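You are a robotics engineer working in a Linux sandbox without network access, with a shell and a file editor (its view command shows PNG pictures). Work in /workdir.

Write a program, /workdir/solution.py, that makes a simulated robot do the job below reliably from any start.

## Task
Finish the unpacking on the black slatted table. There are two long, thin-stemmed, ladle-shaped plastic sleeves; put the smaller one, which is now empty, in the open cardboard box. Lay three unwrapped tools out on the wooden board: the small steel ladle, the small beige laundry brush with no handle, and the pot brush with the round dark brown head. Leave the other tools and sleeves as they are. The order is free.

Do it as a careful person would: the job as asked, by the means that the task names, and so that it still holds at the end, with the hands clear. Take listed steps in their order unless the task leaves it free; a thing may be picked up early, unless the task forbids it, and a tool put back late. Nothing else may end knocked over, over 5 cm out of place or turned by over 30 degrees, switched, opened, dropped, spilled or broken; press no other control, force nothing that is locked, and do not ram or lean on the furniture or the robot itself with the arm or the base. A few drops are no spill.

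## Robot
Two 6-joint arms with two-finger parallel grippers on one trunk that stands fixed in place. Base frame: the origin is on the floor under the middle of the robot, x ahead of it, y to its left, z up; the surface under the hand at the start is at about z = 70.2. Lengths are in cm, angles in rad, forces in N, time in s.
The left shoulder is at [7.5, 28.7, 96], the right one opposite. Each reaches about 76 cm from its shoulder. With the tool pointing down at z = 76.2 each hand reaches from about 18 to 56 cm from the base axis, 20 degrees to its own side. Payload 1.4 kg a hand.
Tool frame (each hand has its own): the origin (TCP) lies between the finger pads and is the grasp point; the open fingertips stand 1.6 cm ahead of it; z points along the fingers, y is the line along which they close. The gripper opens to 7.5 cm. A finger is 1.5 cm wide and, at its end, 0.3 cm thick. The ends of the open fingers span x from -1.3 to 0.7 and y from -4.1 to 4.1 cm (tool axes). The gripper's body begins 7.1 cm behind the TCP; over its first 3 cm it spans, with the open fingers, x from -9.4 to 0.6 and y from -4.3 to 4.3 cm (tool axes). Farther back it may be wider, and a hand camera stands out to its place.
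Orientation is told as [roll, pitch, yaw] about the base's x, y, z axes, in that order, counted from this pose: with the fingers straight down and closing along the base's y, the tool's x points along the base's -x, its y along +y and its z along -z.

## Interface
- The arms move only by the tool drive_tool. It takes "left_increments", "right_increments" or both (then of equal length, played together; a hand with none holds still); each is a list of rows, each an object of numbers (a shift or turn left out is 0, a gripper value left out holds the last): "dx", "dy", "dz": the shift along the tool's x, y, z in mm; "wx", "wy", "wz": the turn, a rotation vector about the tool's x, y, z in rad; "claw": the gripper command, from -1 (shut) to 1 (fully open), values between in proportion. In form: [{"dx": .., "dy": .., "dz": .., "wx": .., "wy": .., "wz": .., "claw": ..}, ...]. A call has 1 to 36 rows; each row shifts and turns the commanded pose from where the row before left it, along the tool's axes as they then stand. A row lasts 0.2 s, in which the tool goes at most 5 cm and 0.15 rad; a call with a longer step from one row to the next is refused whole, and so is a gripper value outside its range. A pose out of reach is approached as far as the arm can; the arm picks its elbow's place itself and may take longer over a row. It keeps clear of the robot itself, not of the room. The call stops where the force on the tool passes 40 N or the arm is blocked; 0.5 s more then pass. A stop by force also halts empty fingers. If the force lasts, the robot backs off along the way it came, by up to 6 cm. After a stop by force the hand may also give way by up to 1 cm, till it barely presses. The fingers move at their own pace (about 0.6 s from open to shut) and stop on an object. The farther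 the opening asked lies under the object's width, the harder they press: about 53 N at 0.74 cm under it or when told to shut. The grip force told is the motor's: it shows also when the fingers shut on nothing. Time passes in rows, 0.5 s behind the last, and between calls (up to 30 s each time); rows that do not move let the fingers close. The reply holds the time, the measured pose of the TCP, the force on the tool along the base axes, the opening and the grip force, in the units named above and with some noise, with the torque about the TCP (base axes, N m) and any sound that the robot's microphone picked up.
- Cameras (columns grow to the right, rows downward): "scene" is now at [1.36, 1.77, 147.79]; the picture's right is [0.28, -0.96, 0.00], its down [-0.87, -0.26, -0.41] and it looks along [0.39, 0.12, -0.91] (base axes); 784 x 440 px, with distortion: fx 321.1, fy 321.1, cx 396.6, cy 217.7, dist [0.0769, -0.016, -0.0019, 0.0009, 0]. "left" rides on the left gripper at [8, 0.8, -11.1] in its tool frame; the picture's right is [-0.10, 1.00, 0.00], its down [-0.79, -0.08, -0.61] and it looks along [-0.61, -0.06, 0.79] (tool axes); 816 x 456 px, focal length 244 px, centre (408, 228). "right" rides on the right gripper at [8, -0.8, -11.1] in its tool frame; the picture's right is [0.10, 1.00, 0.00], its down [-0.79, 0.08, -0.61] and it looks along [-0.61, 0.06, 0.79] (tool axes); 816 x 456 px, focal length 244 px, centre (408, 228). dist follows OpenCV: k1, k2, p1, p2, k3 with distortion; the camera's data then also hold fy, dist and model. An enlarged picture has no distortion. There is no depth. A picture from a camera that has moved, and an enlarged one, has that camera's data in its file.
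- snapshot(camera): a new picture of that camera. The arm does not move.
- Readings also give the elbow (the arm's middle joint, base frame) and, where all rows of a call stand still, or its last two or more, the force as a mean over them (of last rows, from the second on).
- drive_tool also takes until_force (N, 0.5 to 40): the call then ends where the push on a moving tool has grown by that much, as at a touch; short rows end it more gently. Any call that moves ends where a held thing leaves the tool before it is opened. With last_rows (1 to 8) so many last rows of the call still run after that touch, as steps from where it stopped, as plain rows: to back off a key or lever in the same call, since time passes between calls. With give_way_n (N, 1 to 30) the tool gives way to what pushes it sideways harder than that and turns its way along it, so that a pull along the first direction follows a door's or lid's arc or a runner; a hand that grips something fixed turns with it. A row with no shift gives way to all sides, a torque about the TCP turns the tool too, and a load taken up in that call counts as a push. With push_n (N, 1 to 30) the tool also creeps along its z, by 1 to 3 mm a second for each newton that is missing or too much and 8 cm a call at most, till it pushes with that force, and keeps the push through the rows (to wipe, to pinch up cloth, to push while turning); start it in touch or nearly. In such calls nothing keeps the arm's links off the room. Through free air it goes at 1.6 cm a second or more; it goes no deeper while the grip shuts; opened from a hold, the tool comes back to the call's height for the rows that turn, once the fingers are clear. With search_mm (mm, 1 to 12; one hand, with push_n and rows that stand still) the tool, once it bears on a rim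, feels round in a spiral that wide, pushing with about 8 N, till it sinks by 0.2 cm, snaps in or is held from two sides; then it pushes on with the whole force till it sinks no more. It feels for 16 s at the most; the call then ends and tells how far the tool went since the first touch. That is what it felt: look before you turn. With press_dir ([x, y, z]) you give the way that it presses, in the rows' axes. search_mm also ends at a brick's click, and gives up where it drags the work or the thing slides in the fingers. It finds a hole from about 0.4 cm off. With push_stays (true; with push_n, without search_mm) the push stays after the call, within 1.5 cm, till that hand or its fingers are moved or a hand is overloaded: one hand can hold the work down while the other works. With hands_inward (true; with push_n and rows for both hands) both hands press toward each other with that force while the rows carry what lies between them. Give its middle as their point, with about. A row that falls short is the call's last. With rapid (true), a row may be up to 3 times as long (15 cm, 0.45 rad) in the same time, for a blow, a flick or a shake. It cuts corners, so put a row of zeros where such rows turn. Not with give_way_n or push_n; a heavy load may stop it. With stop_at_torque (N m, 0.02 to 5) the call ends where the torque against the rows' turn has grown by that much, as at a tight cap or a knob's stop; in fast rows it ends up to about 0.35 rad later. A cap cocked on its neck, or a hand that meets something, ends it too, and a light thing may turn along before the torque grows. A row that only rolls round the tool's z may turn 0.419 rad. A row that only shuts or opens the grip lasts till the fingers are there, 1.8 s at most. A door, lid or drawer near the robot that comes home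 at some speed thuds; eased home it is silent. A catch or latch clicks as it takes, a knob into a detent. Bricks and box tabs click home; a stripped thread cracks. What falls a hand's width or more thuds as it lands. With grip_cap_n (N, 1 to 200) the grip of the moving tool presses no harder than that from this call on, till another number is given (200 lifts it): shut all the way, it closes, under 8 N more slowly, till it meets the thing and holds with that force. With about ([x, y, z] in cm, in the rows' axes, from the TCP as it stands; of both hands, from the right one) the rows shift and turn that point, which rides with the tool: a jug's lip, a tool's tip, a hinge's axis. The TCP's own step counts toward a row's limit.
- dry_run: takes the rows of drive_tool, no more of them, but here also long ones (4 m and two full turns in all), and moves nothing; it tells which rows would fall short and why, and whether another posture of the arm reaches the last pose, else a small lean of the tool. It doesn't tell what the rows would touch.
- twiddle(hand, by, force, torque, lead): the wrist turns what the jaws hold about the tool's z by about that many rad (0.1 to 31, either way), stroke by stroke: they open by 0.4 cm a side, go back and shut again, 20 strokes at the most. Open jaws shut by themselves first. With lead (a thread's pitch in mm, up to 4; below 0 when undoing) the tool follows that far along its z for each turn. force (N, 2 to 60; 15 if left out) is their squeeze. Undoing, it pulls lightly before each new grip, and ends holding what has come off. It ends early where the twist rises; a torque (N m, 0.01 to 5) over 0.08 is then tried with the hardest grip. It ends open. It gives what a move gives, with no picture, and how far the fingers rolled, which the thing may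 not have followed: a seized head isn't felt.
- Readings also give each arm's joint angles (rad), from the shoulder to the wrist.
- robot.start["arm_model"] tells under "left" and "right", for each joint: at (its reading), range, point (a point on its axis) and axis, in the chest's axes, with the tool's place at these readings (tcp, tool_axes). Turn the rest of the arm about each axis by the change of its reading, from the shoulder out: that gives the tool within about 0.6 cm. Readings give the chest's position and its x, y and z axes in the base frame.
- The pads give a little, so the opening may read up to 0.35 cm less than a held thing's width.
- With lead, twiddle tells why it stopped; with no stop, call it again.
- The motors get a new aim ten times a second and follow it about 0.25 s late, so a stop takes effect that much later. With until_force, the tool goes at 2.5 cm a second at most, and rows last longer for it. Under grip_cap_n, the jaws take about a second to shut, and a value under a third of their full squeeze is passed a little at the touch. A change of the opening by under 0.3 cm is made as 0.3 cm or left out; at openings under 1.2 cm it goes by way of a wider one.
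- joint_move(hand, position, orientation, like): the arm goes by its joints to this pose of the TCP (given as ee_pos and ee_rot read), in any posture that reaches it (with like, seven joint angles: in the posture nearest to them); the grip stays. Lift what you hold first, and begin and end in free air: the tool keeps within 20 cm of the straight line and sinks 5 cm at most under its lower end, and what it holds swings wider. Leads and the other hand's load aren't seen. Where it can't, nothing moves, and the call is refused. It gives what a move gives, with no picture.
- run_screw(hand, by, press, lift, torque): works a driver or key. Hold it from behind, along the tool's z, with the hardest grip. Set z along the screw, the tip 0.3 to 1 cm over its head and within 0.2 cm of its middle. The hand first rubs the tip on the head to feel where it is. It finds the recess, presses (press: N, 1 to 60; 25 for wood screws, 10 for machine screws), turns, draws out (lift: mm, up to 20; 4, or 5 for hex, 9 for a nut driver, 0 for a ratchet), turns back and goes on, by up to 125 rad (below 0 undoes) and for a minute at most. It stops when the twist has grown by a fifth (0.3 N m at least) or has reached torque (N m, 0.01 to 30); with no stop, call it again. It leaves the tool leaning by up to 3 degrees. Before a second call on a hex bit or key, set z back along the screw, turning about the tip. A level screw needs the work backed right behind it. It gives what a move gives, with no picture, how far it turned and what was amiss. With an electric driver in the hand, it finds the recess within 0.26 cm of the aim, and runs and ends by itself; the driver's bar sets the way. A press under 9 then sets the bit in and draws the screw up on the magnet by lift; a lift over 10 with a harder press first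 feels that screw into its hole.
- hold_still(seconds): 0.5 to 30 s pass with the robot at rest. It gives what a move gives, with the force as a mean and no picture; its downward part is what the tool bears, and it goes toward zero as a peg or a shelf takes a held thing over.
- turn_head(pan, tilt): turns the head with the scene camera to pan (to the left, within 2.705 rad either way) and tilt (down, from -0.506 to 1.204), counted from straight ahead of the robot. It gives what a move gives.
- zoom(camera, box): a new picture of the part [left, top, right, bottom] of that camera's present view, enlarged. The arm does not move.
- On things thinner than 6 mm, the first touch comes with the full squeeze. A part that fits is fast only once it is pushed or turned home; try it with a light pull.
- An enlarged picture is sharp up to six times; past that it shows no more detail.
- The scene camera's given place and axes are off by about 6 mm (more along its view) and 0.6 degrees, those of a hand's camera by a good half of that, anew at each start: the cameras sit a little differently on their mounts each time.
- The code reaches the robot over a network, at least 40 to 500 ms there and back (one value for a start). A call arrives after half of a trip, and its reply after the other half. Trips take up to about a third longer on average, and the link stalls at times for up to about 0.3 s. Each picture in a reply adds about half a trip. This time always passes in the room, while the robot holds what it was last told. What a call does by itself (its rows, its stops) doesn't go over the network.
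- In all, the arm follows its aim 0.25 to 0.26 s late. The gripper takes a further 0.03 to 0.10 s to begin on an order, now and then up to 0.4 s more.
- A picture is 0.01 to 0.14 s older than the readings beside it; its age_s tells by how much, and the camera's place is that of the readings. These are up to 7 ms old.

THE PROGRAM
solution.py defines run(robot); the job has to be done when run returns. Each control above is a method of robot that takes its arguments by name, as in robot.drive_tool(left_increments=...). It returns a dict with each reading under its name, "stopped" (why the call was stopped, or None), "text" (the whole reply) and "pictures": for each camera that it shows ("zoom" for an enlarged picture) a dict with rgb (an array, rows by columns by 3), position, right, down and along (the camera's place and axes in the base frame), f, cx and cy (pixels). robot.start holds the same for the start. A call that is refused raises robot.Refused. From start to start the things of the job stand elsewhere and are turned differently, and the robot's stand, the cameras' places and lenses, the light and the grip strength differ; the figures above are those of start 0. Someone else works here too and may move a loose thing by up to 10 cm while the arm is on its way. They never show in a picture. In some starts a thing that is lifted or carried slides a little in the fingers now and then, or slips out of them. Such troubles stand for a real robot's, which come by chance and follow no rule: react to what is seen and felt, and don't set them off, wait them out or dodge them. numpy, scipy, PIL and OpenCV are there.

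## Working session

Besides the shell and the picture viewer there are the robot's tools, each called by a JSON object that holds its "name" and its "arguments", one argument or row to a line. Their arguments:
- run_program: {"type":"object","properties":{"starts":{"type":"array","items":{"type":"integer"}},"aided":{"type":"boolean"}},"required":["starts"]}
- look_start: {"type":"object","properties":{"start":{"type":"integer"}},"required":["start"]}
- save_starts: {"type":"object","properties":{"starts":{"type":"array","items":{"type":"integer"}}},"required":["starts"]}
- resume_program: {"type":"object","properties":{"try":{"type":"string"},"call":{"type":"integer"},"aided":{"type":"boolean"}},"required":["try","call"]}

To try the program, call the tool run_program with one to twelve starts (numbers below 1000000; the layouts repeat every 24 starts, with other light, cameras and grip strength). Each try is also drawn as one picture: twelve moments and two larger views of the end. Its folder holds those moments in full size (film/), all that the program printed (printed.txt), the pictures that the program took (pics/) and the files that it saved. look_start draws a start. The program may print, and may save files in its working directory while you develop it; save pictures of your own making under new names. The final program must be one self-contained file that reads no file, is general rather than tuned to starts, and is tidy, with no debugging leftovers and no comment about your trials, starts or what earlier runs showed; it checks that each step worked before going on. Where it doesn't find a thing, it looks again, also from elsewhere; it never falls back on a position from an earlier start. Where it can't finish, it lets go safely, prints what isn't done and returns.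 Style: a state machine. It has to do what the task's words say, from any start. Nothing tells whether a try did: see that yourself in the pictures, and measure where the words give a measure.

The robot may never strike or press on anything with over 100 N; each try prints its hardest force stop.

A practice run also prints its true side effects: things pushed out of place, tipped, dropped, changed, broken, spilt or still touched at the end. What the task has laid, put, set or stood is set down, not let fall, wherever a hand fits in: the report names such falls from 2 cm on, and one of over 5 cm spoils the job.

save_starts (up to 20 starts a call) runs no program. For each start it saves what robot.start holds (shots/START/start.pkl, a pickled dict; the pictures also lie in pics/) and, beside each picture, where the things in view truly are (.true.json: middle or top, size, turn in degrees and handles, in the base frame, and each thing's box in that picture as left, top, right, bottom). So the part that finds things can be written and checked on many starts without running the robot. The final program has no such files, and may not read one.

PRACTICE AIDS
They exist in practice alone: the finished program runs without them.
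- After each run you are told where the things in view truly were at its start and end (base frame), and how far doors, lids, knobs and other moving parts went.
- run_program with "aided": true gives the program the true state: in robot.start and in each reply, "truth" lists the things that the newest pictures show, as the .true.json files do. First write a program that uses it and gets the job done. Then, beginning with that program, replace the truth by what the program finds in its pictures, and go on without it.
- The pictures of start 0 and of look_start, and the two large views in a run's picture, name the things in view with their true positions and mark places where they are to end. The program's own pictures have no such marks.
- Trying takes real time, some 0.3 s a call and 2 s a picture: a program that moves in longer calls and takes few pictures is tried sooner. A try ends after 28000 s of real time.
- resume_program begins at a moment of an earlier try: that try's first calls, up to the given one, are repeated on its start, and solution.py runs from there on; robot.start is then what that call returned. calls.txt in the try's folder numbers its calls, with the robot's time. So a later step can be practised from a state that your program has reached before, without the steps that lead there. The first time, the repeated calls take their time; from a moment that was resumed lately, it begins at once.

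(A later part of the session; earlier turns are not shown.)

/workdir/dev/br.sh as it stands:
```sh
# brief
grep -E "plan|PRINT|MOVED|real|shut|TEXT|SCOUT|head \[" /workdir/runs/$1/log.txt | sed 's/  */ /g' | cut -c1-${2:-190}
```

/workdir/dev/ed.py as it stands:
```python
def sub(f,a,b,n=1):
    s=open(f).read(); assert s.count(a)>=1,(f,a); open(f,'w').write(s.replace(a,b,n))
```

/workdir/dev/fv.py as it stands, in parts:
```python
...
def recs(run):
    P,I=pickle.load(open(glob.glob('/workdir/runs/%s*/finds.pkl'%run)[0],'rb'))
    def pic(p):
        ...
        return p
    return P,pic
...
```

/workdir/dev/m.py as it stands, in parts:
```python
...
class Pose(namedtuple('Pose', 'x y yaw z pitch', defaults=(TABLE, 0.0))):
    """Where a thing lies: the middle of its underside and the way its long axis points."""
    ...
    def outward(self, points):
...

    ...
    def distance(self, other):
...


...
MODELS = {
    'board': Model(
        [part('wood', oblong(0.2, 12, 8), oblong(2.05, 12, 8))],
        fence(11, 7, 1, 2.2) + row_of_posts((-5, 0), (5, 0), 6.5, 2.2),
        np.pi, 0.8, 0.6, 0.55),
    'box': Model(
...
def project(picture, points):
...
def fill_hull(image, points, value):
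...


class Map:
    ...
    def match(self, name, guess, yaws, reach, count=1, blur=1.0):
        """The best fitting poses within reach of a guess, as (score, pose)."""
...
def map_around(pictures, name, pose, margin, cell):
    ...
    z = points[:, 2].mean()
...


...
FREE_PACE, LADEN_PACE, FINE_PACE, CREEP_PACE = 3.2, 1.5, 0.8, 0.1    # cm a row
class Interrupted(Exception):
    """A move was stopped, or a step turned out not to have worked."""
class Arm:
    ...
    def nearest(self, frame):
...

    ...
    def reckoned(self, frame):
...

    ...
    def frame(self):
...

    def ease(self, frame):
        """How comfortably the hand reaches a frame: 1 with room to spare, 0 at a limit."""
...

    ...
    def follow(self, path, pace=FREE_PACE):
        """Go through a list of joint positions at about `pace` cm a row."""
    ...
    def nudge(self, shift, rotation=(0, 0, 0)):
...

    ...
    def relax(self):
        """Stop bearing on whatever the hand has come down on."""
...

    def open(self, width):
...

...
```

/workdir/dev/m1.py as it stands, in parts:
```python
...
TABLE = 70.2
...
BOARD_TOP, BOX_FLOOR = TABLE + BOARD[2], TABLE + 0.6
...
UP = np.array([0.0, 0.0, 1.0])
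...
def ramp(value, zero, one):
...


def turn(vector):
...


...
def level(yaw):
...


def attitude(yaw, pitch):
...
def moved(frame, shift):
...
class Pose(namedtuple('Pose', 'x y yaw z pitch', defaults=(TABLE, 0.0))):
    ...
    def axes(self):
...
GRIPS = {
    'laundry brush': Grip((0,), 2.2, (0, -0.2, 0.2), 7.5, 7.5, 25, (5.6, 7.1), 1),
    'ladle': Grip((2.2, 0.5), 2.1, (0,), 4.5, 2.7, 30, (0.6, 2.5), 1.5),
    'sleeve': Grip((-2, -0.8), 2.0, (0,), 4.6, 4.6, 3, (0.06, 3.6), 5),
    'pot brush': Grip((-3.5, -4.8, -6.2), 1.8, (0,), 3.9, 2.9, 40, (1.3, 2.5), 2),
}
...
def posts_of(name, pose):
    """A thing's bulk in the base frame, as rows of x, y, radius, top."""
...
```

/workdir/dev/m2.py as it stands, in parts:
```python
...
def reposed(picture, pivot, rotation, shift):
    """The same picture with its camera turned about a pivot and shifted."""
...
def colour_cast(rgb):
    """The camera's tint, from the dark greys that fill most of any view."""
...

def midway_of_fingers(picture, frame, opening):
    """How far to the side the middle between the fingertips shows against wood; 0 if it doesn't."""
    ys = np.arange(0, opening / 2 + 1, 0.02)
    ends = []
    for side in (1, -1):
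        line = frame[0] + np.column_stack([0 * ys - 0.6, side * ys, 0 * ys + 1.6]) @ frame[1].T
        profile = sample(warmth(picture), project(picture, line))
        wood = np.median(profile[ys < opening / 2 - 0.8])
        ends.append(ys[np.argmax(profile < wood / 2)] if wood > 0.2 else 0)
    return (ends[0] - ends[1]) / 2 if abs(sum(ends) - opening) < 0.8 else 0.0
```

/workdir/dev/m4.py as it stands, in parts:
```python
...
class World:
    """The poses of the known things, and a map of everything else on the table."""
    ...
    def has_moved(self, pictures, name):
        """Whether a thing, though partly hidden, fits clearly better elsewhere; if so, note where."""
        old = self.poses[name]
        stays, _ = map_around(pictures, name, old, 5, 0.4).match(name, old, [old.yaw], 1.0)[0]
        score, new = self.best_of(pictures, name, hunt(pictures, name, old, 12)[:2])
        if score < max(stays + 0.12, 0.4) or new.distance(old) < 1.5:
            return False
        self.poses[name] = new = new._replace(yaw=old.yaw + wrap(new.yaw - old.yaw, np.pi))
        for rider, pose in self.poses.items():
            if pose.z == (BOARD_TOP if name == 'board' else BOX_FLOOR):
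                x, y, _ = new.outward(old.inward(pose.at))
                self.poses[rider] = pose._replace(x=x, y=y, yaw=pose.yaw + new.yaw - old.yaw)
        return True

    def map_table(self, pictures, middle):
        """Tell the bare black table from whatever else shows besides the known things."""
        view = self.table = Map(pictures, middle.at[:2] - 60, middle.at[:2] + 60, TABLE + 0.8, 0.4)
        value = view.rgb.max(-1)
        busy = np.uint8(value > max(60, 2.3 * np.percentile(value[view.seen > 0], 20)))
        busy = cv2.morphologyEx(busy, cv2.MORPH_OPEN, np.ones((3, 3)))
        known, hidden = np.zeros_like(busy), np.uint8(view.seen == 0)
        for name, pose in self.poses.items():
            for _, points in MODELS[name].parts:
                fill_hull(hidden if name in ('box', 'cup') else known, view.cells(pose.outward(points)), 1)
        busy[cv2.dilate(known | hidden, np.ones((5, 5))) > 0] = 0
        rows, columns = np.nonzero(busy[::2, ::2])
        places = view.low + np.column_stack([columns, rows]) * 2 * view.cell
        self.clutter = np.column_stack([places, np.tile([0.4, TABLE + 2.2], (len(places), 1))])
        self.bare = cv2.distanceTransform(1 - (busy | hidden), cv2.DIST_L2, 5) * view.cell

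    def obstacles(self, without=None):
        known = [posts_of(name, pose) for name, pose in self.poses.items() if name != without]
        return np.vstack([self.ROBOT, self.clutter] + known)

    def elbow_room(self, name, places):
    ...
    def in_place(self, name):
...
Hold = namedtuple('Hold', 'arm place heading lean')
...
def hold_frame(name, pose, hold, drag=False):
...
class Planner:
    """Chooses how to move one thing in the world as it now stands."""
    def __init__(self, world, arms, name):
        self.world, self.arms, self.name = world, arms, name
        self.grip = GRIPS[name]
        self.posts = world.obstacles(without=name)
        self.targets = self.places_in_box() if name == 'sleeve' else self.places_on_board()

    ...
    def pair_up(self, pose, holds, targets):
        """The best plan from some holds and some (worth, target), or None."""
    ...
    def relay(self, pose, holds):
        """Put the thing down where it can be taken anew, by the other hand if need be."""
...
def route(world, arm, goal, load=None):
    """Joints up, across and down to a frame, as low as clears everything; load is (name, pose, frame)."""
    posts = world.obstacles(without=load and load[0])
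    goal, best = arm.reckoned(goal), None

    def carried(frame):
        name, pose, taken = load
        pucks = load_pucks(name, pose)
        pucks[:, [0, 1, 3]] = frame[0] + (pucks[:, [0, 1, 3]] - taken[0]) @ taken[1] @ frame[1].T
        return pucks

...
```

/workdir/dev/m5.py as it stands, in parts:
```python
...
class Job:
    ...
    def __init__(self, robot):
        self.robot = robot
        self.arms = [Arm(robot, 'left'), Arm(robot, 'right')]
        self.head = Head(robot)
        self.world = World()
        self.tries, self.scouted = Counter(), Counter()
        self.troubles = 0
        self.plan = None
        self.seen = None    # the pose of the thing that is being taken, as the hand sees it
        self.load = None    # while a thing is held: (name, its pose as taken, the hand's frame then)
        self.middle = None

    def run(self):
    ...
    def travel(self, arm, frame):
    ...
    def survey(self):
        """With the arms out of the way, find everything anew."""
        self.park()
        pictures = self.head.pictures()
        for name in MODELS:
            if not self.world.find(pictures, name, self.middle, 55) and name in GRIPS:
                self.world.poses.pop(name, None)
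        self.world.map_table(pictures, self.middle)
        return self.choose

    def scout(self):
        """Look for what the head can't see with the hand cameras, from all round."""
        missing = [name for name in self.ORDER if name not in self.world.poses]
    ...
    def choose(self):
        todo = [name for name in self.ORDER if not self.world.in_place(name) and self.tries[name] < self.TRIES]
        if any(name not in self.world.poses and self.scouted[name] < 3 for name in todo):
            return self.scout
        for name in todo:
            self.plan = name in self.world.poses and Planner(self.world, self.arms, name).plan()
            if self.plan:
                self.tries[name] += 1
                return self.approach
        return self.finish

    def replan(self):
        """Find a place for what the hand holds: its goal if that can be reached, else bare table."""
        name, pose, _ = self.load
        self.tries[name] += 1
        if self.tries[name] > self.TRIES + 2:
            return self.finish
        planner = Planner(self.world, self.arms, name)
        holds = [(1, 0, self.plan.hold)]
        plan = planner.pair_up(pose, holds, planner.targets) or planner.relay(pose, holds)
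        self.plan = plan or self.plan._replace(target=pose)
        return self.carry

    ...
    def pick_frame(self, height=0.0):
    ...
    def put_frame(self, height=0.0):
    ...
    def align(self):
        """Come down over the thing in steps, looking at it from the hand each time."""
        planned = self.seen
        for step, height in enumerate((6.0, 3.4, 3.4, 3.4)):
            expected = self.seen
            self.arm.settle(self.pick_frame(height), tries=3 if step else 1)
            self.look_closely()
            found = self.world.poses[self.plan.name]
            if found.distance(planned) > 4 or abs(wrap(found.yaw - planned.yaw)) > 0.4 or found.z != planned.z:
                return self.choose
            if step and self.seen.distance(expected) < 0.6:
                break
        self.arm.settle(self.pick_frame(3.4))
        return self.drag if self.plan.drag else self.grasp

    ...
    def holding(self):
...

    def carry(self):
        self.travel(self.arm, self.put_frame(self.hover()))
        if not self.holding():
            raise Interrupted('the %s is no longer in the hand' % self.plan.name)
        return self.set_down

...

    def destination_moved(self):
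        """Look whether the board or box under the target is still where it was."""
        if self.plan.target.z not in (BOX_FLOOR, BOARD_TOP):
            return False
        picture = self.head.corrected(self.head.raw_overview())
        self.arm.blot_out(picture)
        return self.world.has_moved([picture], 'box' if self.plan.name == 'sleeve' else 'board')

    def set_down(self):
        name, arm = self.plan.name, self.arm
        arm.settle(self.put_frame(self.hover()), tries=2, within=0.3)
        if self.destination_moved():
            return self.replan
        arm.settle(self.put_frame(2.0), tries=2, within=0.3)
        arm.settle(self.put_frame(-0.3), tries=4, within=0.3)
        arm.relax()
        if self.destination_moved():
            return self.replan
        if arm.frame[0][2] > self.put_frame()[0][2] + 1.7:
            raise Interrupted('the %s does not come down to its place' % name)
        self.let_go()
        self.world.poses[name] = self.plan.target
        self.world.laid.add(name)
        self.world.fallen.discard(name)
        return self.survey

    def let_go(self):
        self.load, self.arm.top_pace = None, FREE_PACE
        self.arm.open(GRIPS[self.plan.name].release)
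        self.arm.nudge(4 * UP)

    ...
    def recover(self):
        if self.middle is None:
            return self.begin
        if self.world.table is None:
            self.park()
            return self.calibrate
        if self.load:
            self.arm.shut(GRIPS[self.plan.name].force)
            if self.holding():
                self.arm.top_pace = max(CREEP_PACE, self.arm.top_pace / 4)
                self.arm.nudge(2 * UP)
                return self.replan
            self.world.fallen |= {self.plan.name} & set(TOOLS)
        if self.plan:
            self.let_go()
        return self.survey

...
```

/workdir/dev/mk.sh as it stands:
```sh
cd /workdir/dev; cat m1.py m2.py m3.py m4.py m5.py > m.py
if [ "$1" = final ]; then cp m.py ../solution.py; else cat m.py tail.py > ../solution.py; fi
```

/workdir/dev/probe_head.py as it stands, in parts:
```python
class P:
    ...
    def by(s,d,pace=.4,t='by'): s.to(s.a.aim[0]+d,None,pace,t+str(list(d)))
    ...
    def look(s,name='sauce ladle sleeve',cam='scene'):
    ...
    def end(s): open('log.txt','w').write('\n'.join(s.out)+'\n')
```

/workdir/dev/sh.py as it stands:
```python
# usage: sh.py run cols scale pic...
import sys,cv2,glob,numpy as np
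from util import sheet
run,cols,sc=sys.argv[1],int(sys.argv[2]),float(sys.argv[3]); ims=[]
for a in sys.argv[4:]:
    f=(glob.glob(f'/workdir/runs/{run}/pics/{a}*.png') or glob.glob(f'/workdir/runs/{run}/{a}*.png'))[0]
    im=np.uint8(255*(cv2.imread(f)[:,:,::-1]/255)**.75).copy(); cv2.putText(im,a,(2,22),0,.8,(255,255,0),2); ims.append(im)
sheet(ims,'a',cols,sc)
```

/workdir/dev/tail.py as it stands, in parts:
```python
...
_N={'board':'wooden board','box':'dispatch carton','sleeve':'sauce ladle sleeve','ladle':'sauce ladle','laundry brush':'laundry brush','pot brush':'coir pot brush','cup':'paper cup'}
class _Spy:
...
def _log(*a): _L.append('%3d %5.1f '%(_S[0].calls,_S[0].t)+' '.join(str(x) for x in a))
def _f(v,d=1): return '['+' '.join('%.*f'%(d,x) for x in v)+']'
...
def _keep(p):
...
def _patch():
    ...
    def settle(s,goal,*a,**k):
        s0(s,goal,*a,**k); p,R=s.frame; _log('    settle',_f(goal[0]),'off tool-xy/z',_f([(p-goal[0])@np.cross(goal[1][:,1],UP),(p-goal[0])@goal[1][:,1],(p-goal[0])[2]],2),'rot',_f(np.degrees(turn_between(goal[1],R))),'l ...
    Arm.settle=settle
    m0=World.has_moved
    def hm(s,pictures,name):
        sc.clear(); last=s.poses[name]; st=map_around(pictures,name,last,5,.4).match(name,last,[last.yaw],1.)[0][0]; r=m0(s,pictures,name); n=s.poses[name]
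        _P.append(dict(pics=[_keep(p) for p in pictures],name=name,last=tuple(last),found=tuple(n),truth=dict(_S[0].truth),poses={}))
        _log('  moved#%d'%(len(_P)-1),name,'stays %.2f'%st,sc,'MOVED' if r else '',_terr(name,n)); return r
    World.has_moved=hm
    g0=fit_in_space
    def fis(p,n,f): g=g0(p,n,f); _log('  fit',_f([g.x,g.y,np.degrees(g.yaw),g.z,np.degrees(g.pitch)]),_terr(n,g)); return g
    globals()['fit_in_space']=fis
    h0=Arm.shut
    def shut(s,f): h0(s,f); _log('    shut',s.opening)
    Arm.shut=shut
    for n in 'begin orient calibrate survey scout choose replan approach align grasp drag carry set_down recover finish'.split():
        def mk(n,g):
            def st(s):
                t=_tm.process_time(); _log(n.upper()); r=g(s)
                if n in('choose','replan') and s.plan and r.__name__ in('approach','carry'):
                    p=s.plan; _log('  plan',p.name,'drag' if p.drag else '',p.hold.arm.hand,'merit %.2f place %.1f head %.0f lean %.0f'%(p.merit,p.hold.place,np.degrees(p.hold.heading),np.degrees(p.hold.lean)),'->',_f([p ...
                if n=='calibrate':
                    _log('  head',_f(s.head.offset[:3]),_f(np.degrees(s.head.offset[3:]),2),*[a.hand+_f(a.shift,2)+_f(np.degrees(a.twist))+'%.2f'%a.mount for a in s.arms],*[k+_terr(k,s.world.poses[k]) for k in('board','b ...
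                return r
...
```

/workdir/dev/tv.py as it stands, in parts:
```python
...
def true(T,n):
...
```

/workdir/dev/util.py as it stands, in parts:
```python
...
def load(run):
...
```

View /workdir/runs/029_start3/film.png

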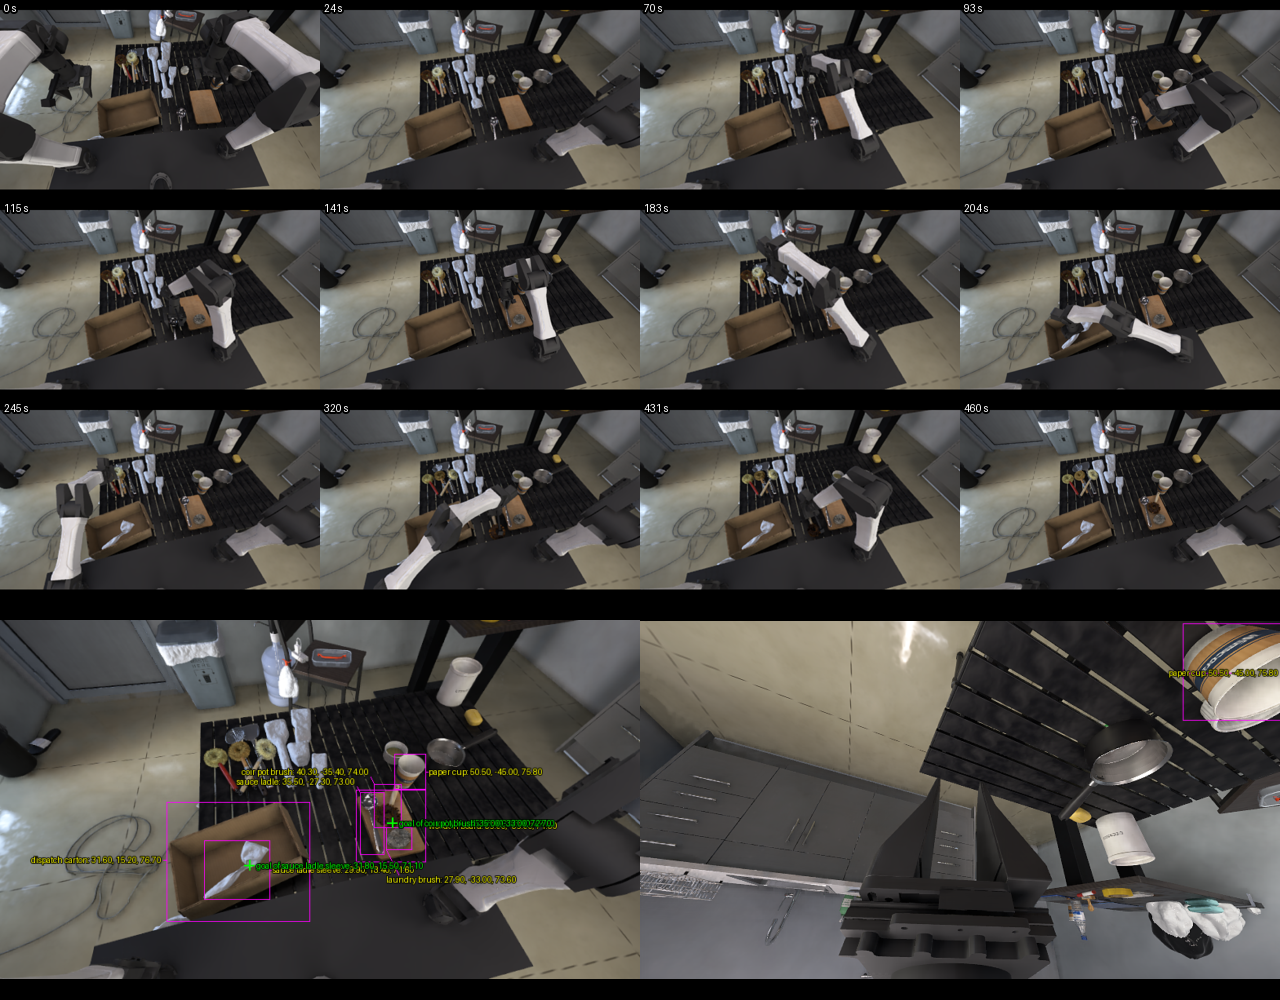

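```bash
cd /workdir/dev && sed -n 131,135p ../runs/029_start3/calls.txt; cat m.py probe_head.py > ../solution.py && cat >> ../solution.py <<'EOF'

def run(robot):
    p=P(robot,'left')
    try:
        p.look('coir pot brush','left'); p.look('nylon pot brush')
    finally: p.end()
EOF
```

```text
131 248.9 s drive_tool
132 251.0 s drive_tool
133 258.9 s drive_tool
134 264.9 s drive_tool
135 266.1 s drive_tool
```

{"name": "resume_program", "arguments": {
  "try": "029_start3",
  "call": 133,
  "aided": true
}}

```text
start 3: the program ran to its end; ended at 259 s after 2 calls; force stops 0; side effects: brush yellow was pushed out of place; brush coir is still touched; picture: runs/032_start3/film.png
truly, at the start (base frame, cm): sauce ladle sleeve middle [54.9, -8.5, 70.9]; dispatch carton middle [31.6, 15.2, 76.7], turned -78.0 degrees; sauce ladle middle [23.5, -15.7, 70.6], turned -8.0 degrees; wooden board middle [35.0, -33.0, 71.3], turned 0.0 degrees; laundry brush middle [66.5, -25.4, 71.4], turned -26.0 degrees; coir pot brush middle [72.7, 22.1, 74.6], turned 16.0 degrees; paper cup middle [50.5, -45.0, 75.8], turned -90.0 degrees
truly, at the end (base frame, cm): sauce ladle sleeve middle [29.9, 18.4, 71.6]; dispatch carton middle [31.6, 15.2, 76.7], turned -78.0 degrees; sauce ladle middle [35.5, -27.3, 73.0], turned -6.0 degrees; wooden board middle [35.0, -33.0, 71.3], turned 0.0 degrees; laundry brush middle [27.9, -33.0, 73.6], turned -75.0 degrees; coir pot brush middle [52.8, -4.2, 81.2], turned -51.0 degrees; flat brush sleeve middle [62.8, -15.0, 71.0]; laundry brush sleeve middle [72.3, -8.9, 71.8]; nylon pot brush middle [68.2, 9.0, 73.3], turned -31.0 degrees; skimmer middle [74.3, 12.0, 71.3], turned 16.0 degrees; ladle sleeve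 middle [74.9, -2.3, 71.1]; sisal pot brush middle [70.8, 12.9, 71.9], turned 13.0 degrees; wok turner middle [77.0, 7.9, 71.1], turned 10.0 degrees; red-handled pot brush middle [70.2, 21.1, 71.6], turned 22.0 degrees; shoe brush sleeve middle [87.8, -12.7, 71.4]; paper cup middle [50.5, -45.0, 75.8], turned -90.0 degrees
```

```bash
cd /workdir/dev && cut -c1-140 ../runs/032_start3/log.txt; python3 sh.py 032_start3 2 0.9 $(ls ../runs/032_start3/pics | grep "png" | sed 's/.png//' | tail -2 | tr '\n' ' ')
```

```text
258.9 start [52.9 -4.  86.7] off [0. 0. 0.] F [2.5, -1.5, -0.1] lag [-1368     1    -4     3   716 -1310] sp 0.8 op 1.85 32.7 
   TRUE [52.8, -4.2, 81.2] -51.0 89 [72.3, 90.1]
   TRUE [68.2, 9.0, 73.3] -31.0 45 [69.0, 77.6]
```

View /workdir/pics/a.png

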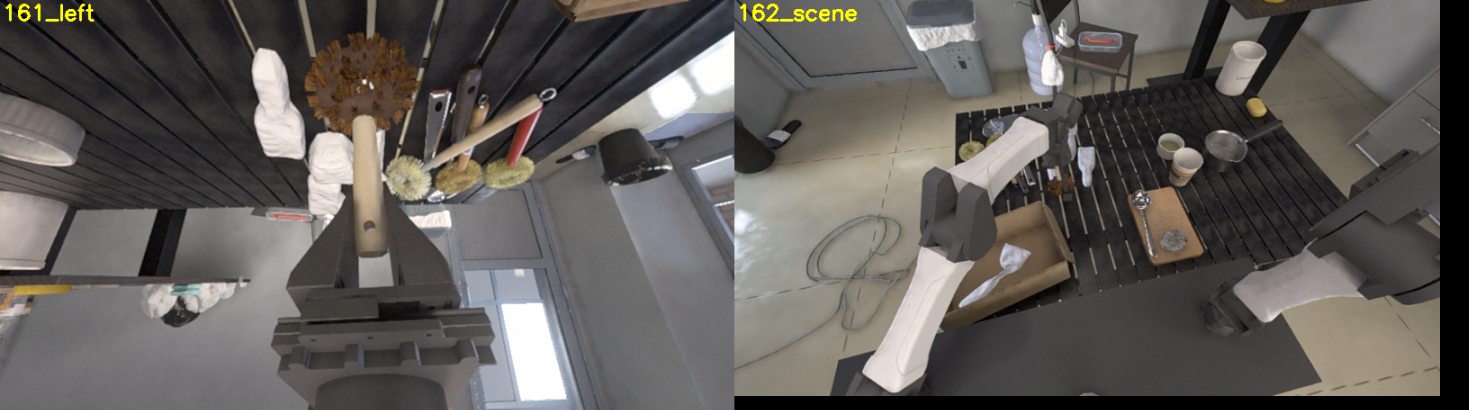

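```bash
cd /workdir/dev && cat m.py probe_head.py > ../solution.py && cat >> ../solution.py <<'EOF'

def run(robot):
    p=P(robot,'left')
    try:
        p.look('coir pot brush','left')
        for k in range(6):
            p.by([-1,0,2.5],pace=1.2); p.look('coir pot brush','left')
        for k in range(4):
            p.by([-5,-5,0],pace=1.5); p.look('coir pot brush','left')
    finally: p.end()
EOF
```

```text
(no output)
```

{"name": "resume_program", "arguments": {
  "try": "029_start3",
  "call": 132,
  "aided": true
}}

```text
start 3: the program ran to its end; ended at 266 s after 21 calls; force stops 0; side effects: brush coir is still touched; picture: runs/033_start3/film.png
truly, at the start (base frame, cm): sauce ladle sleeve middle [54.9, -8.5, 70.9]; dispatch carton middle [31.6, 15.2, 76.7], turned -78.0 degrees; sauce ladle middle [23.5, -15.7, 70.6], turned -8.0 degrees; wooden board middle [35.0, -33.0, 71.3], turned 0.0 degrees; laundry brush middle [66.5, -25.4, 71.4], turned -26.0 degrees; coir pot brush middle [72.7, 22.1, 74.6], turned 16.0 degrees; paper cup middle [50.5, -45.0, 75.8], turned -90.0 degrees
truly, at the end (base frame, cm): sauce ladle sleeve middle [27.5, 17.2, 71.6]; dispatch carton middle [28.0, 13.9, 76.7], turned -92.0 degrees; sauce ladle middle [35.5, -27.3, 73.0], turned -6.0 degrees; wooden board middle [35.0, -33.0, 71.3], turned 0.0 degrees; laundry brush middle [27.9, -33.0, 73.6], turned -75.0 degrees; coir pot brush middle [42.3, 1.2, 80.0], turned -161.0 degrees; flat brush sleeve middle [62.8, -15.0, 71.0]; skimmer middle [74.2, 12.1, 71.3], turned 15.0 degrees; laundry brush sleeve middle [72.3, -8.9, 71.8]; nylon pot brush middle [69.8, 14.8, 73.9], turned 2.0 degrees; sisal pot brush middle [70.8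, 13.4, 71.9], turned 9.0 degrees; ladle sleeve middle [74.9, -2.3, 71.1]; red-handled pot brush middle [70.1, 21.2, 71.6], turned 21.0 degrees; wok turner middle [77.0, 7.9, 71.1], turned 10.0 degrees; paper cup middle [50.5, -45.0, 75.8], turned -90.0 degrees
```

```bash
cd /workdir/dev && cut -c1-140 ../runs/033_start3/log.txt | sed 's/off.*op /op /'; python3 sh.py 033_start3 3 0.6 $(ls ../runs/033_start3/pics | grep "left.png" | sed 's/.png//' | head -6 | tr '\n' ' ')
```

```text
251.0 start [69.5 21.5 73.7] op 1.84 37.4 
   TRUE [72.7, 22.0, 74.8] 15.0 11 [71.5, 78.1]
252.3 by[-1, 0, 2.5] [68.2 21.6 74.8] op 1.84 37.6 
   TRUE [71.4, 22.3, 75.6] 15.0 9 [72.6, 78.7]
253.6 by[-1, 0, 2.5] [67.4 21.8 77.1] op 1.84 37.4 
   TRUE [70.5, 22.5, 78.1] 15.0 9 [75.0, 81.1]
254.9 by[-1, 0, 2.5] [66.5 21.8 79.8] op 1.84 36.7 
   TRUE [69.7, 22.7, 80.6] 15.0 7 [77.8, 83.3]
256.2 by[-1, 0, 2.5] [65.6 21.8 82.4] op 1.84 37.4 
   TRUE [68.8, 22.7, 83.2] 15.0 7 [80.5, 86.0]
257.6 by[-1, 0, 2.5] [64.6 21.8 85. ] op 1.84 37.3 
   TRUE [67.8, 22.7, 85.8] 15.0 7 [83.0, 88.5]
259.4 by[-1, 0, 2.5] [63.6 21.8 87.4] op 1.9 33.7 
   TRUE [61.3, 21.0, 80.0] -160.0 112 [71.2, 88.8]
261.1 by[-5, -5, 0] [58.5 16.8 87.4] op 1.9 32.9 
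   TRUE [56.2, 15.9, 80.1] -161.0 112 [71.3, 88.9]
262.8 by[-5, -5, 0] [53.8 11.7 87.5] op 1.9 33.0 
   TRUE [51.6, 10.8, 80.1] -160.0 111 [71.2, 88.9]
264.5 by[-5, -5, 0] [49.   6.5 87.8] op 1.9 32.8 
   TRUE [47.2, 5.8, 80.1] -160.0 108 [71.2, 89.0]
266.2 by[-5, -5, 0] [43.9  1.8 87.7] op 1.9 33.1 
   TRUE [42.3, 1.2, 80.0] -161.0 106 [71.0, 88.9]
```

View /workdir/pics/a.png

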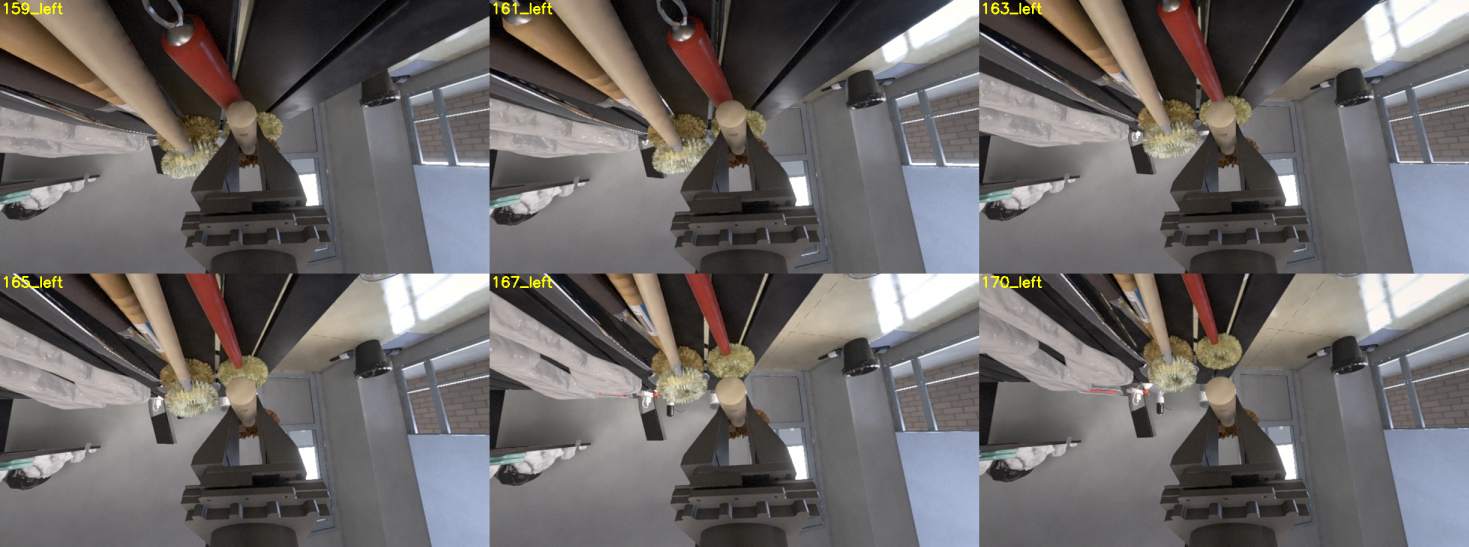

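```bash
cd /workdir/dev && cat > t4.py <<'EOF'
from fv import *
np.set_printoptions(precision=2,suppress=True,linewidth=160)
for s in (3,4,5,6,7,8,10):
    P,pic=recs('029_start%d'%s); o=[]
    for want,k in (('pot brush',1),('laundry brush',None)):
        pass
    r=[r for r in P if r['name']=='pot brush' and r['pics'][0]['position'][2]<135 and r['found']][-1]
    p=pic(r['pics'][0]); rgb=cv2.blur(p['rgb']/p['cast'],(5,5)); warm=(rgb[...,0]-rgb[...,2])/(rgb[...,0]+rgb[...,2]+6)
    def st(name,pose,part,top=None):
        m=np.zeros(warm.shape,np.float32); fill_hull(m,project(p,Pose(*pose).outward(MODELS[name].parts[part][1])),1); m=(cv2.erode(m,np.ones((9,9)))>0)&(p['clear']>0)
        return (np.percentile(warm[m],[15,50,85]),np.percentile(rgb.mean(-1)[m],[15,50,85]).round()) if m.sum()>50 else None
    print(s,'coir',st('pot brush',r['found'],1),'board',st('board',r['poses']['board'],0),'box',st('box',r['poses']['box'],0))
EOF
python3 t4.py | sed 's/array//g'
cat > t5.py <<'EOF'
from fv import *
import re,time
rng=np.random.default_rng(0)
for run in sys.argv[1:]:
    P,pic=recs(run); ids=[int(x) for x in re.findall(r'moved#(\d+)',open(glob.glob('/workdir/runs/%s/log.txt'%run)[0]).read())]; o=[]
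    for i in ids:
        r=P[i]; ps=[pic(p) for p in r['pics']]; n=r['name']; true=Pose(*r['last']); res=''
        for d in (0,3,6,9):
            w=World(); a=rng.uniform(0,6.3); w.poses[n]=true._replace(x=true.x+d*np.cos(a),y=true.y+d*np.sin(a),yaw=true.yaw+d*rng.uniform(-.02,.02))
            m=w.has_moved(ps,n); e=w.poses[n].distance(true)
            res+=('.' if not m else 'F%.0f'%e) if d==0 else ('m' if not m else '.' if e<1.2 else 'E%.0f'%e)
        o.append(n[:3]+res)
    print(run,' '.join(o))
EOF
python3 - <<'EOF'
from ed import sub
sub('m4.py',"map_around(pictures, name, old, 5, 0.4).match(name, old, [old.yaw], 1.0)[0]","map_around(pictures, name, old, 4, 0.15).match(name, old, [old.yaw], 0.9, blur=1.5)[0]")
sub('m4.py',"max(stays + 0.12, 0.4)","max(stays + 0.1, 0.35)")
sub('tail.py',"map_around(pictures,name,last,5,.4).match(name,last,[last.yaw],1.)","map_around(pictures,name,last,4,.15).match(name,last,[last.yaw],.9,blur=1.5)")
EOF
sh mk.sh; (python3 t5.py 029_start3 029_start4 029_start5 029_start6 > o1.txt &  python3 t5.py 029_start7 029_start8 029_start9 029_start10 > o2.txt; wait); cat o1.txt o2.txt
```

```text
3 coir (([0.21, 0.35, 0.51]), ([19., 31., 40.])) board (([0.  , 0.21, 0.25]), ([ 67., 101., 156.])) box (([0.18, 0.2 , 0.27]), ([34., 81., 94.]))
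4 coir (([0.23, 0.37, 0.49]), ([35., 44., 54.])) board (([0.04, 0.23, 0.27]), ([ 76., 103., 139.])) box (([0.01, 0.2 , 0.25]), ([26., 53., 98.]))
5 coir (([0.21, 0.36, 0.49]), ([21., 28., 38.])) board (([0.05, 0.24, 0.29]), ([ 66.,  92., 110.])) box (([0.18, 0.2 , 0.34]), ([22., 74., 81.]))
6 coir (([0.23, 0.38, 0.49]), ([33., 43., 55.])) board (([0.05, 0.23, 0.31]), ([ 59., 108., 158.])) box (([0.19, 0.21, 0.23]), ([ 86.,  96., 139.]))
7 coir (([0.14, 0.29, 0.41]), ([31., 41., 52.])) board (([0.04, 0.22, 0.25]), ([ 83., 141., 174.])) box (([0.03, 0.17, 0.19]), ([ 30.,  85., 115.]))
8 coir (([0.23, 0.4 , 0.51]), ([20., 28., 37.])) board (([0.02, 0.24, 0.27]), ([ 67.,  97., 133.])) box (([0.2 , 0.21, 0.28]), ([31., 76., 80.]))
10 coir (([0.23, 0.37, 0.48]), ([21., 28., 38.])) board (([0.05, 0.26, 0.3 ]), ([ 59.,  86., 119.])) box (([0.05, 0.24, 0.3 ]), ([22., 57., 68.]))
029_start3 boa.... boa.mmm boa.... boa.... box.... box.... boa.... boa....
029_start4 boa.... boa.... boa.... boa.... box.... box.... boa.... boa....
029_start5 boa.... boa.... boa.... boa.... box.... box.... boa.... boa....
029_start6 boa.... boa.E1E1E1 boa.... boa.... box.... box.... boa.... boa....
029_start7 boa.... boa.... boa.... boa.... box.... box.... boa.... boa....
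029_start8 boa.... boa.... boa.... boa.... box.... box.... boa.... boa....
029_start9 boa.... boa.... boa.... boa.mmm
029_start10 boa.... boa.... boa.... boa.... box.... box.mmm boa.... boa....
```

```bash
cd /workdir/dev && cat > e5.py <<'EOF'
from ed import sub
sub('m1.py',"(1.3, 2.5), 2),","(1.3, 2.5), 13),")
sub('m2.py','''def midway_of_fingers(''','''def swing_of_pot_brush(picture, pose, place):
    """By what angle the brush has swung down about the fingers, and where along it they now hold it."""
    red, _, blue = np.moveaxis(cv2.blur(picture['rgb'] / picture['cast'], (5, 5)), -1, 0)
    coir = ((ramp((red - blue) / (red + blue + 6), 0.24, 0.36) - 0.35) * (picture['clear'] > 0))[::2, ::2]
    pivot, head = pose.outward([place, 0, 1.6]), MODELS['pot brush'].parts[1][1]

    def fit(option):
        angle, held_at = option
        mask = np.zeros(coir.shape, np.float32)
        points = pivot + (head - [held_at, 0, 1.6]) @ attitude(pose.yaw, pose.pitch - angle).T
        fill_hull(mask, project(picture, points) / 2, 1.0)
        return (mask * coir).sum()

    best = max(product(np.arange(0.6, 2.6, 0.07), np.arange(place, -8.6, -0.6)), key=fit)
    return best if fit(best) > 300 else (0.0, place)


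def midway_of_fingers(''')
sub('m4.py','''    def obstacles(self, without=None):
        known = [posts_of(name, pose) for name, pose in self.poses.items() if name != without]
        return np.vstack([self.ROBOT, self.clutter] + known)
''','''    def obstacles(self, without, clutter_height):
        known = [posts_of(name, pose) for name, pose in self.poses.items() if name != without]
        return np.vstack([self.ROBOT, self.clutter + [0, 0, 0, clutter_height]] + known)
''')
sub('m4.py',"np.tile([0.4, TABLE + 2.2],","np.tile([0.4, TABLE],")
sub('m4.py',"world.obstacles(without=name)","world.obstacles(without=name, clutter_height=2.2)")
sub('m4.py',"world.obstacles(without=load and load[0])","world.obstacles(without=load and load[0], clutter_height=6)")
s=open('m5.py').read()
a=s.index("    def carry(self)"); b=s.index("    def destination_moved(self)")
s=s[:a]+'''    def retake(self):
        """Put back what resists being lifted and close the fingers on it anew."""
        self.tries[self.plan.name] += 1
        self.arm.settle(self.pick_frame(), tries=2, within=0.3)
        self.load, self.arm.top_pace = None, FREE_PACE
        return self.grasp

    def carry(self):
        name = self.plan.name
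        hover = self.put_frame(17.0 if name == 'pot brush' or self.plan.target.z == BOX_FLOOR else 5.0)
        self.travel(self.arm, hover)
        if not self.holding():
            raise Interrupted('the %s is no longer in the hand' % name)
        if self.swing:
            return self.lay_down
        if name == 'pot brush' and self.has_swung() or self.destination_moved():
            return self.replan
        return self.set_down

    def has_swung(self):
        """Look whether the pot brush hangs head down in the fingers; if so, note how it is held now."""
        (name, pose, taken), now, hold = self.load, self.arm.frame, self.plan.hold
        picture = reposed(self.arm.picture(), now[0], taken[1] @ now[1].T, taken[0] - now[0])
        self.swing, place = swing_of_pot_brush(picture, pose, hold.place)
        self.load = name, pose, moved(taken, (place - hold.place) * pose.axes[:, 0])
        self.plan = self.plan._replace(hold=hold._replace(place=place))
        return self.swing > 0

'''+s[b:]
a=s.index("    def set_down(self)"); b=s.index("    def let_go(self)")
s=s[:a]+'''    def lay_down(self):
        """Stand the hanging brush on its head, then draw the handle back and down till it lies flat."""
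        arm, target, (position, axes) = self.arm, self.plan.target, self.put_frame()
        rim, across = target.outward([7.6, 0, 0.9]), level(target.yaw - np.pi / 2)
        righting = np.clip(self.swing - 1.2, 0, 0.6)
        frames = [(rim + turn(share * (righting - self.swing) * across) @ (position - rim) - 0.7 * share * UP,
                   turn(share * righting * across) @ axes) for share in np.linspace(1, 0, 16)]
        self.travel(arm, moved(frames[0], 3 * UP))
        arm.follow([arm.nearest(arm.reckoned(frame)) for frame in frames], FINE_PACE)
        self.swing = 0.0
        return self.set_down

    def set_down(self):
        name, arm = self.plan.name, self.arm
        if self.plan.target.z == BOX_FLOOR:
            arm.settle(self.put_frame(15.0), tries=1, within=0.5)
        arm.settle(self.put_frame(2.0), tries=2, within=0.3)
        arm.settle(self.put_frame(-0.3), tries=4, within=0.3)
        arm.relax()
        if self.destination_moved():
            return self.replan
        if arm.frame[0][2] > self.put_frame()[0][2] + 1.7:
            raise Interrupted('the %s does not come down to its place' % name)
        self.let_go()
        self.world.poses[name] = self.plan.target
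        self.world.laid.add(name)
        self.world.fallen.discard(name)
        return self.survey

'''+s[b:]
open('m5.py','w').write(s)
sub('m5.py',"self.load, self.arm.top_pace = None, FREE_PACE\n        self.arm.open(GRIPS","self.load, self.swing, self.arm.top_pace = None, 0.0, FREE_PACE\n        self.arm.open(GRIPS")
sub('m5.py',"        self.middle = None\n","        self.swing = 0.0    # how far it has swung down in the fingers since\n        self.middle = None\n")
sub('m5.py',"planner.pair_up(pose, holds, planner.targets) or planner.relay(pose, holds)","not self.swing and planner.pair_up(pose, holds, planner.targets) or planner.relay(pose, holds)")
sub('m5.py',"""                self.arm.nudge(2 * UP)
""","""                barely_lifted = np.linalg.norm(self.arm.frame[0] - self.load[2][0]) < 6
                if barely_lifted and self.tries[self.plan.name] < self.TRIES:
                    return self.retake
                self.arm.nudge(2 * UP)
""")
sub('m5.py',"""        planned = self.seen
""","""        name, planned = self.plan.name, self.seen
""")
sub('m5.py',"""            found = self.world.poses[self.plan.name]
""","""            found = self.world.poses[name]
""")
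sub('m5.py',"""                return self.choose
            if step and""","""                return self.choose
            if self.arm.ease(self.pick_frame()) < -0.25 and self.adopt_plan(name):
                return self.approach
            if step and""")
sub('m5.py',"""        todo = [name for name in self.ORDER if not self.world.in_place(name) and self.tries[name] < self.TRIES]
""","""        todo = [name for name in self.ORDER if not self.world.in_place(name)]
""")
sub('m5.py',"""        for name in todo:
            self.plan = name in self.world.poses and Planner(self.world, self.arms, name).plan()
            if self.plan:
                self.tries[name] += 1
                return self.approach
        return self.finish
""","""        return self.approach if any(self.adopt_plan(name) for name in todo) else self.finish

    def adopt_plan(self, name):
        ready = name in self.world.poses and self.tries[name] < self.TRIES
        plan = ready and Planner(self.world, self.arms, name).plan()
        if plan:
            self.plan = plan
            self.tries[name] += 1
        return plan
""")
sub('tail.py',"drag carry set_down","drag retake carry lay_down set_down")
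sub('tail.py',"if n in('choose','replan') and","if n in('choose','replan','align') and")
sub('tail.py',"    g0=fit_in_space\n","""    w0=swing_of_pot_brush
    def sw(p,pose,place):
        r=w0(p,pose,place); _P.append(dict(pics=[_keep(p)],name='swing',last=tuple(pose),found=r,place=place,truth=dict(_S[0].truth))); t=_S[0].truth.get(_N['pot brush']) or {}
        _log('  swing#%d'%(len(_P)-1),_f([np.degrees(r[0]),r[1]]),'true tilt',t.get('tilt')); return r
    globals()['swing_of_pot_brush']=sw
    g0=fit_in_space
""")
EOF
python3 e5.py && sh mk.sh && sed -i 's/PRINT|MOVED/PRINT|swing|MOVED/' br.sh && cat > t6.py <<'EOF'
from fv import *
import json,time,m
for f in sorted(glob.glob('/workdir/runs/03[23]_start3/pics/1*_left.png')):
    j=json.load(open(f[:-3]+'json')); p={**j,'rgb':cv2.imread(f)[:,:,::-1].copy()}
    p.update({a:np.array(p[a],float) for a in('position','right','down','along')}); p['clear']=np.full(p['rgb'].shape[:2],255,np.uint8); p['cast']=colour_cast(p['rgb'])
    C=np.array([[-.10,1,0],[-.79,-.08,-.61],[-.61,-.06,.79]]).T; R=np.column_stack([p['right'],p['down'],p['along']])@np.linalg.inv(C); u,_,v=np.linalg.svd(R); R=u@v; now=p['position']-R@[8,.8,-11.1],R
    half=.92
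    body = [(x, y, z) for x in (0.6, -4) for y in (-5.5, 5.5) for z in (-6.6, -12)]
    fingers = [[(0.5, s * half, 1.7), (0.5, s * (half + 0.5), 1.7), (-1.4, s * (half - 0.2), 1.7),(0.7, s * (half + 3.2), -6.2), (0.7, s * (half - 0.2), -7), (-6, s * (half - 0.2), -6)] for s in (1, -1)]
    for piece in [body] + fingers: fill_hull(p['clear'], project(p, now[0] + np.array(piece) @ R.T), 0)
    pose=Pose(73.2,22.7,np.radians(16.7),72.9,np.radians(15.7)); taken=hold_frame('pot brush',pose,Hold(None,-3.5,0,np.radians(46)))
    q=reposed(p,now[0],taken[1]@now[1].T,taken[0]-now[0]); t=time.time(); a,pl=swing_of_pot_brush(q,pose,-3.5)
    lean=np.degrees(np.arccos(-R[2,2])); print(f[14:],'swing %.0f place %.1f -> tilt %.0f'%(np.degrees(a),pl,np.degrees(a)-(lean-30.3)),'%.2fs'%(time.time()-t))
EOF
python3 t6.py
```

```text
032_start3/pics/161_left.png swing 95 place -4.1 -> tilt 93 0.09s
033_start3/pics/159_left.png swing 0 place -3.5 -> tilt -14 0.05s
033_start3/pics/161_left.png swing 0 place -3.5 -> tilt -13 0.07s
033_start3/pics/163_left.png swing 0 place -3.5 -> tilt -13 0.10s
033_start3/pics/165_left.png swing 0 place -3.5 -> tilt -13 0.08s
033_start3/pics/167_left.png swing 0 place -3.5 -> tilt -13 0.08s
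033_start3/pics/170_left.png swing 0 place -3.5 -> tilt -13 0.04s
033_start3/pics/172_left.png swing 139 place -6.5 -> tilt 126 0.04s
033_start3/pics/174_left.png swing 139 place -6.5 -> tilt 126 0.07s
033_start3/pics/176_left.png swing 139 place -6.5 -> tilt 125 0.08s
033_start3/pics/178_left.png swing 0 place -3.5 -> tilt -14 0.08s
033_start3/pics/180_left.png swing 0 place -3.5 -> tilt -14 0.06s
```

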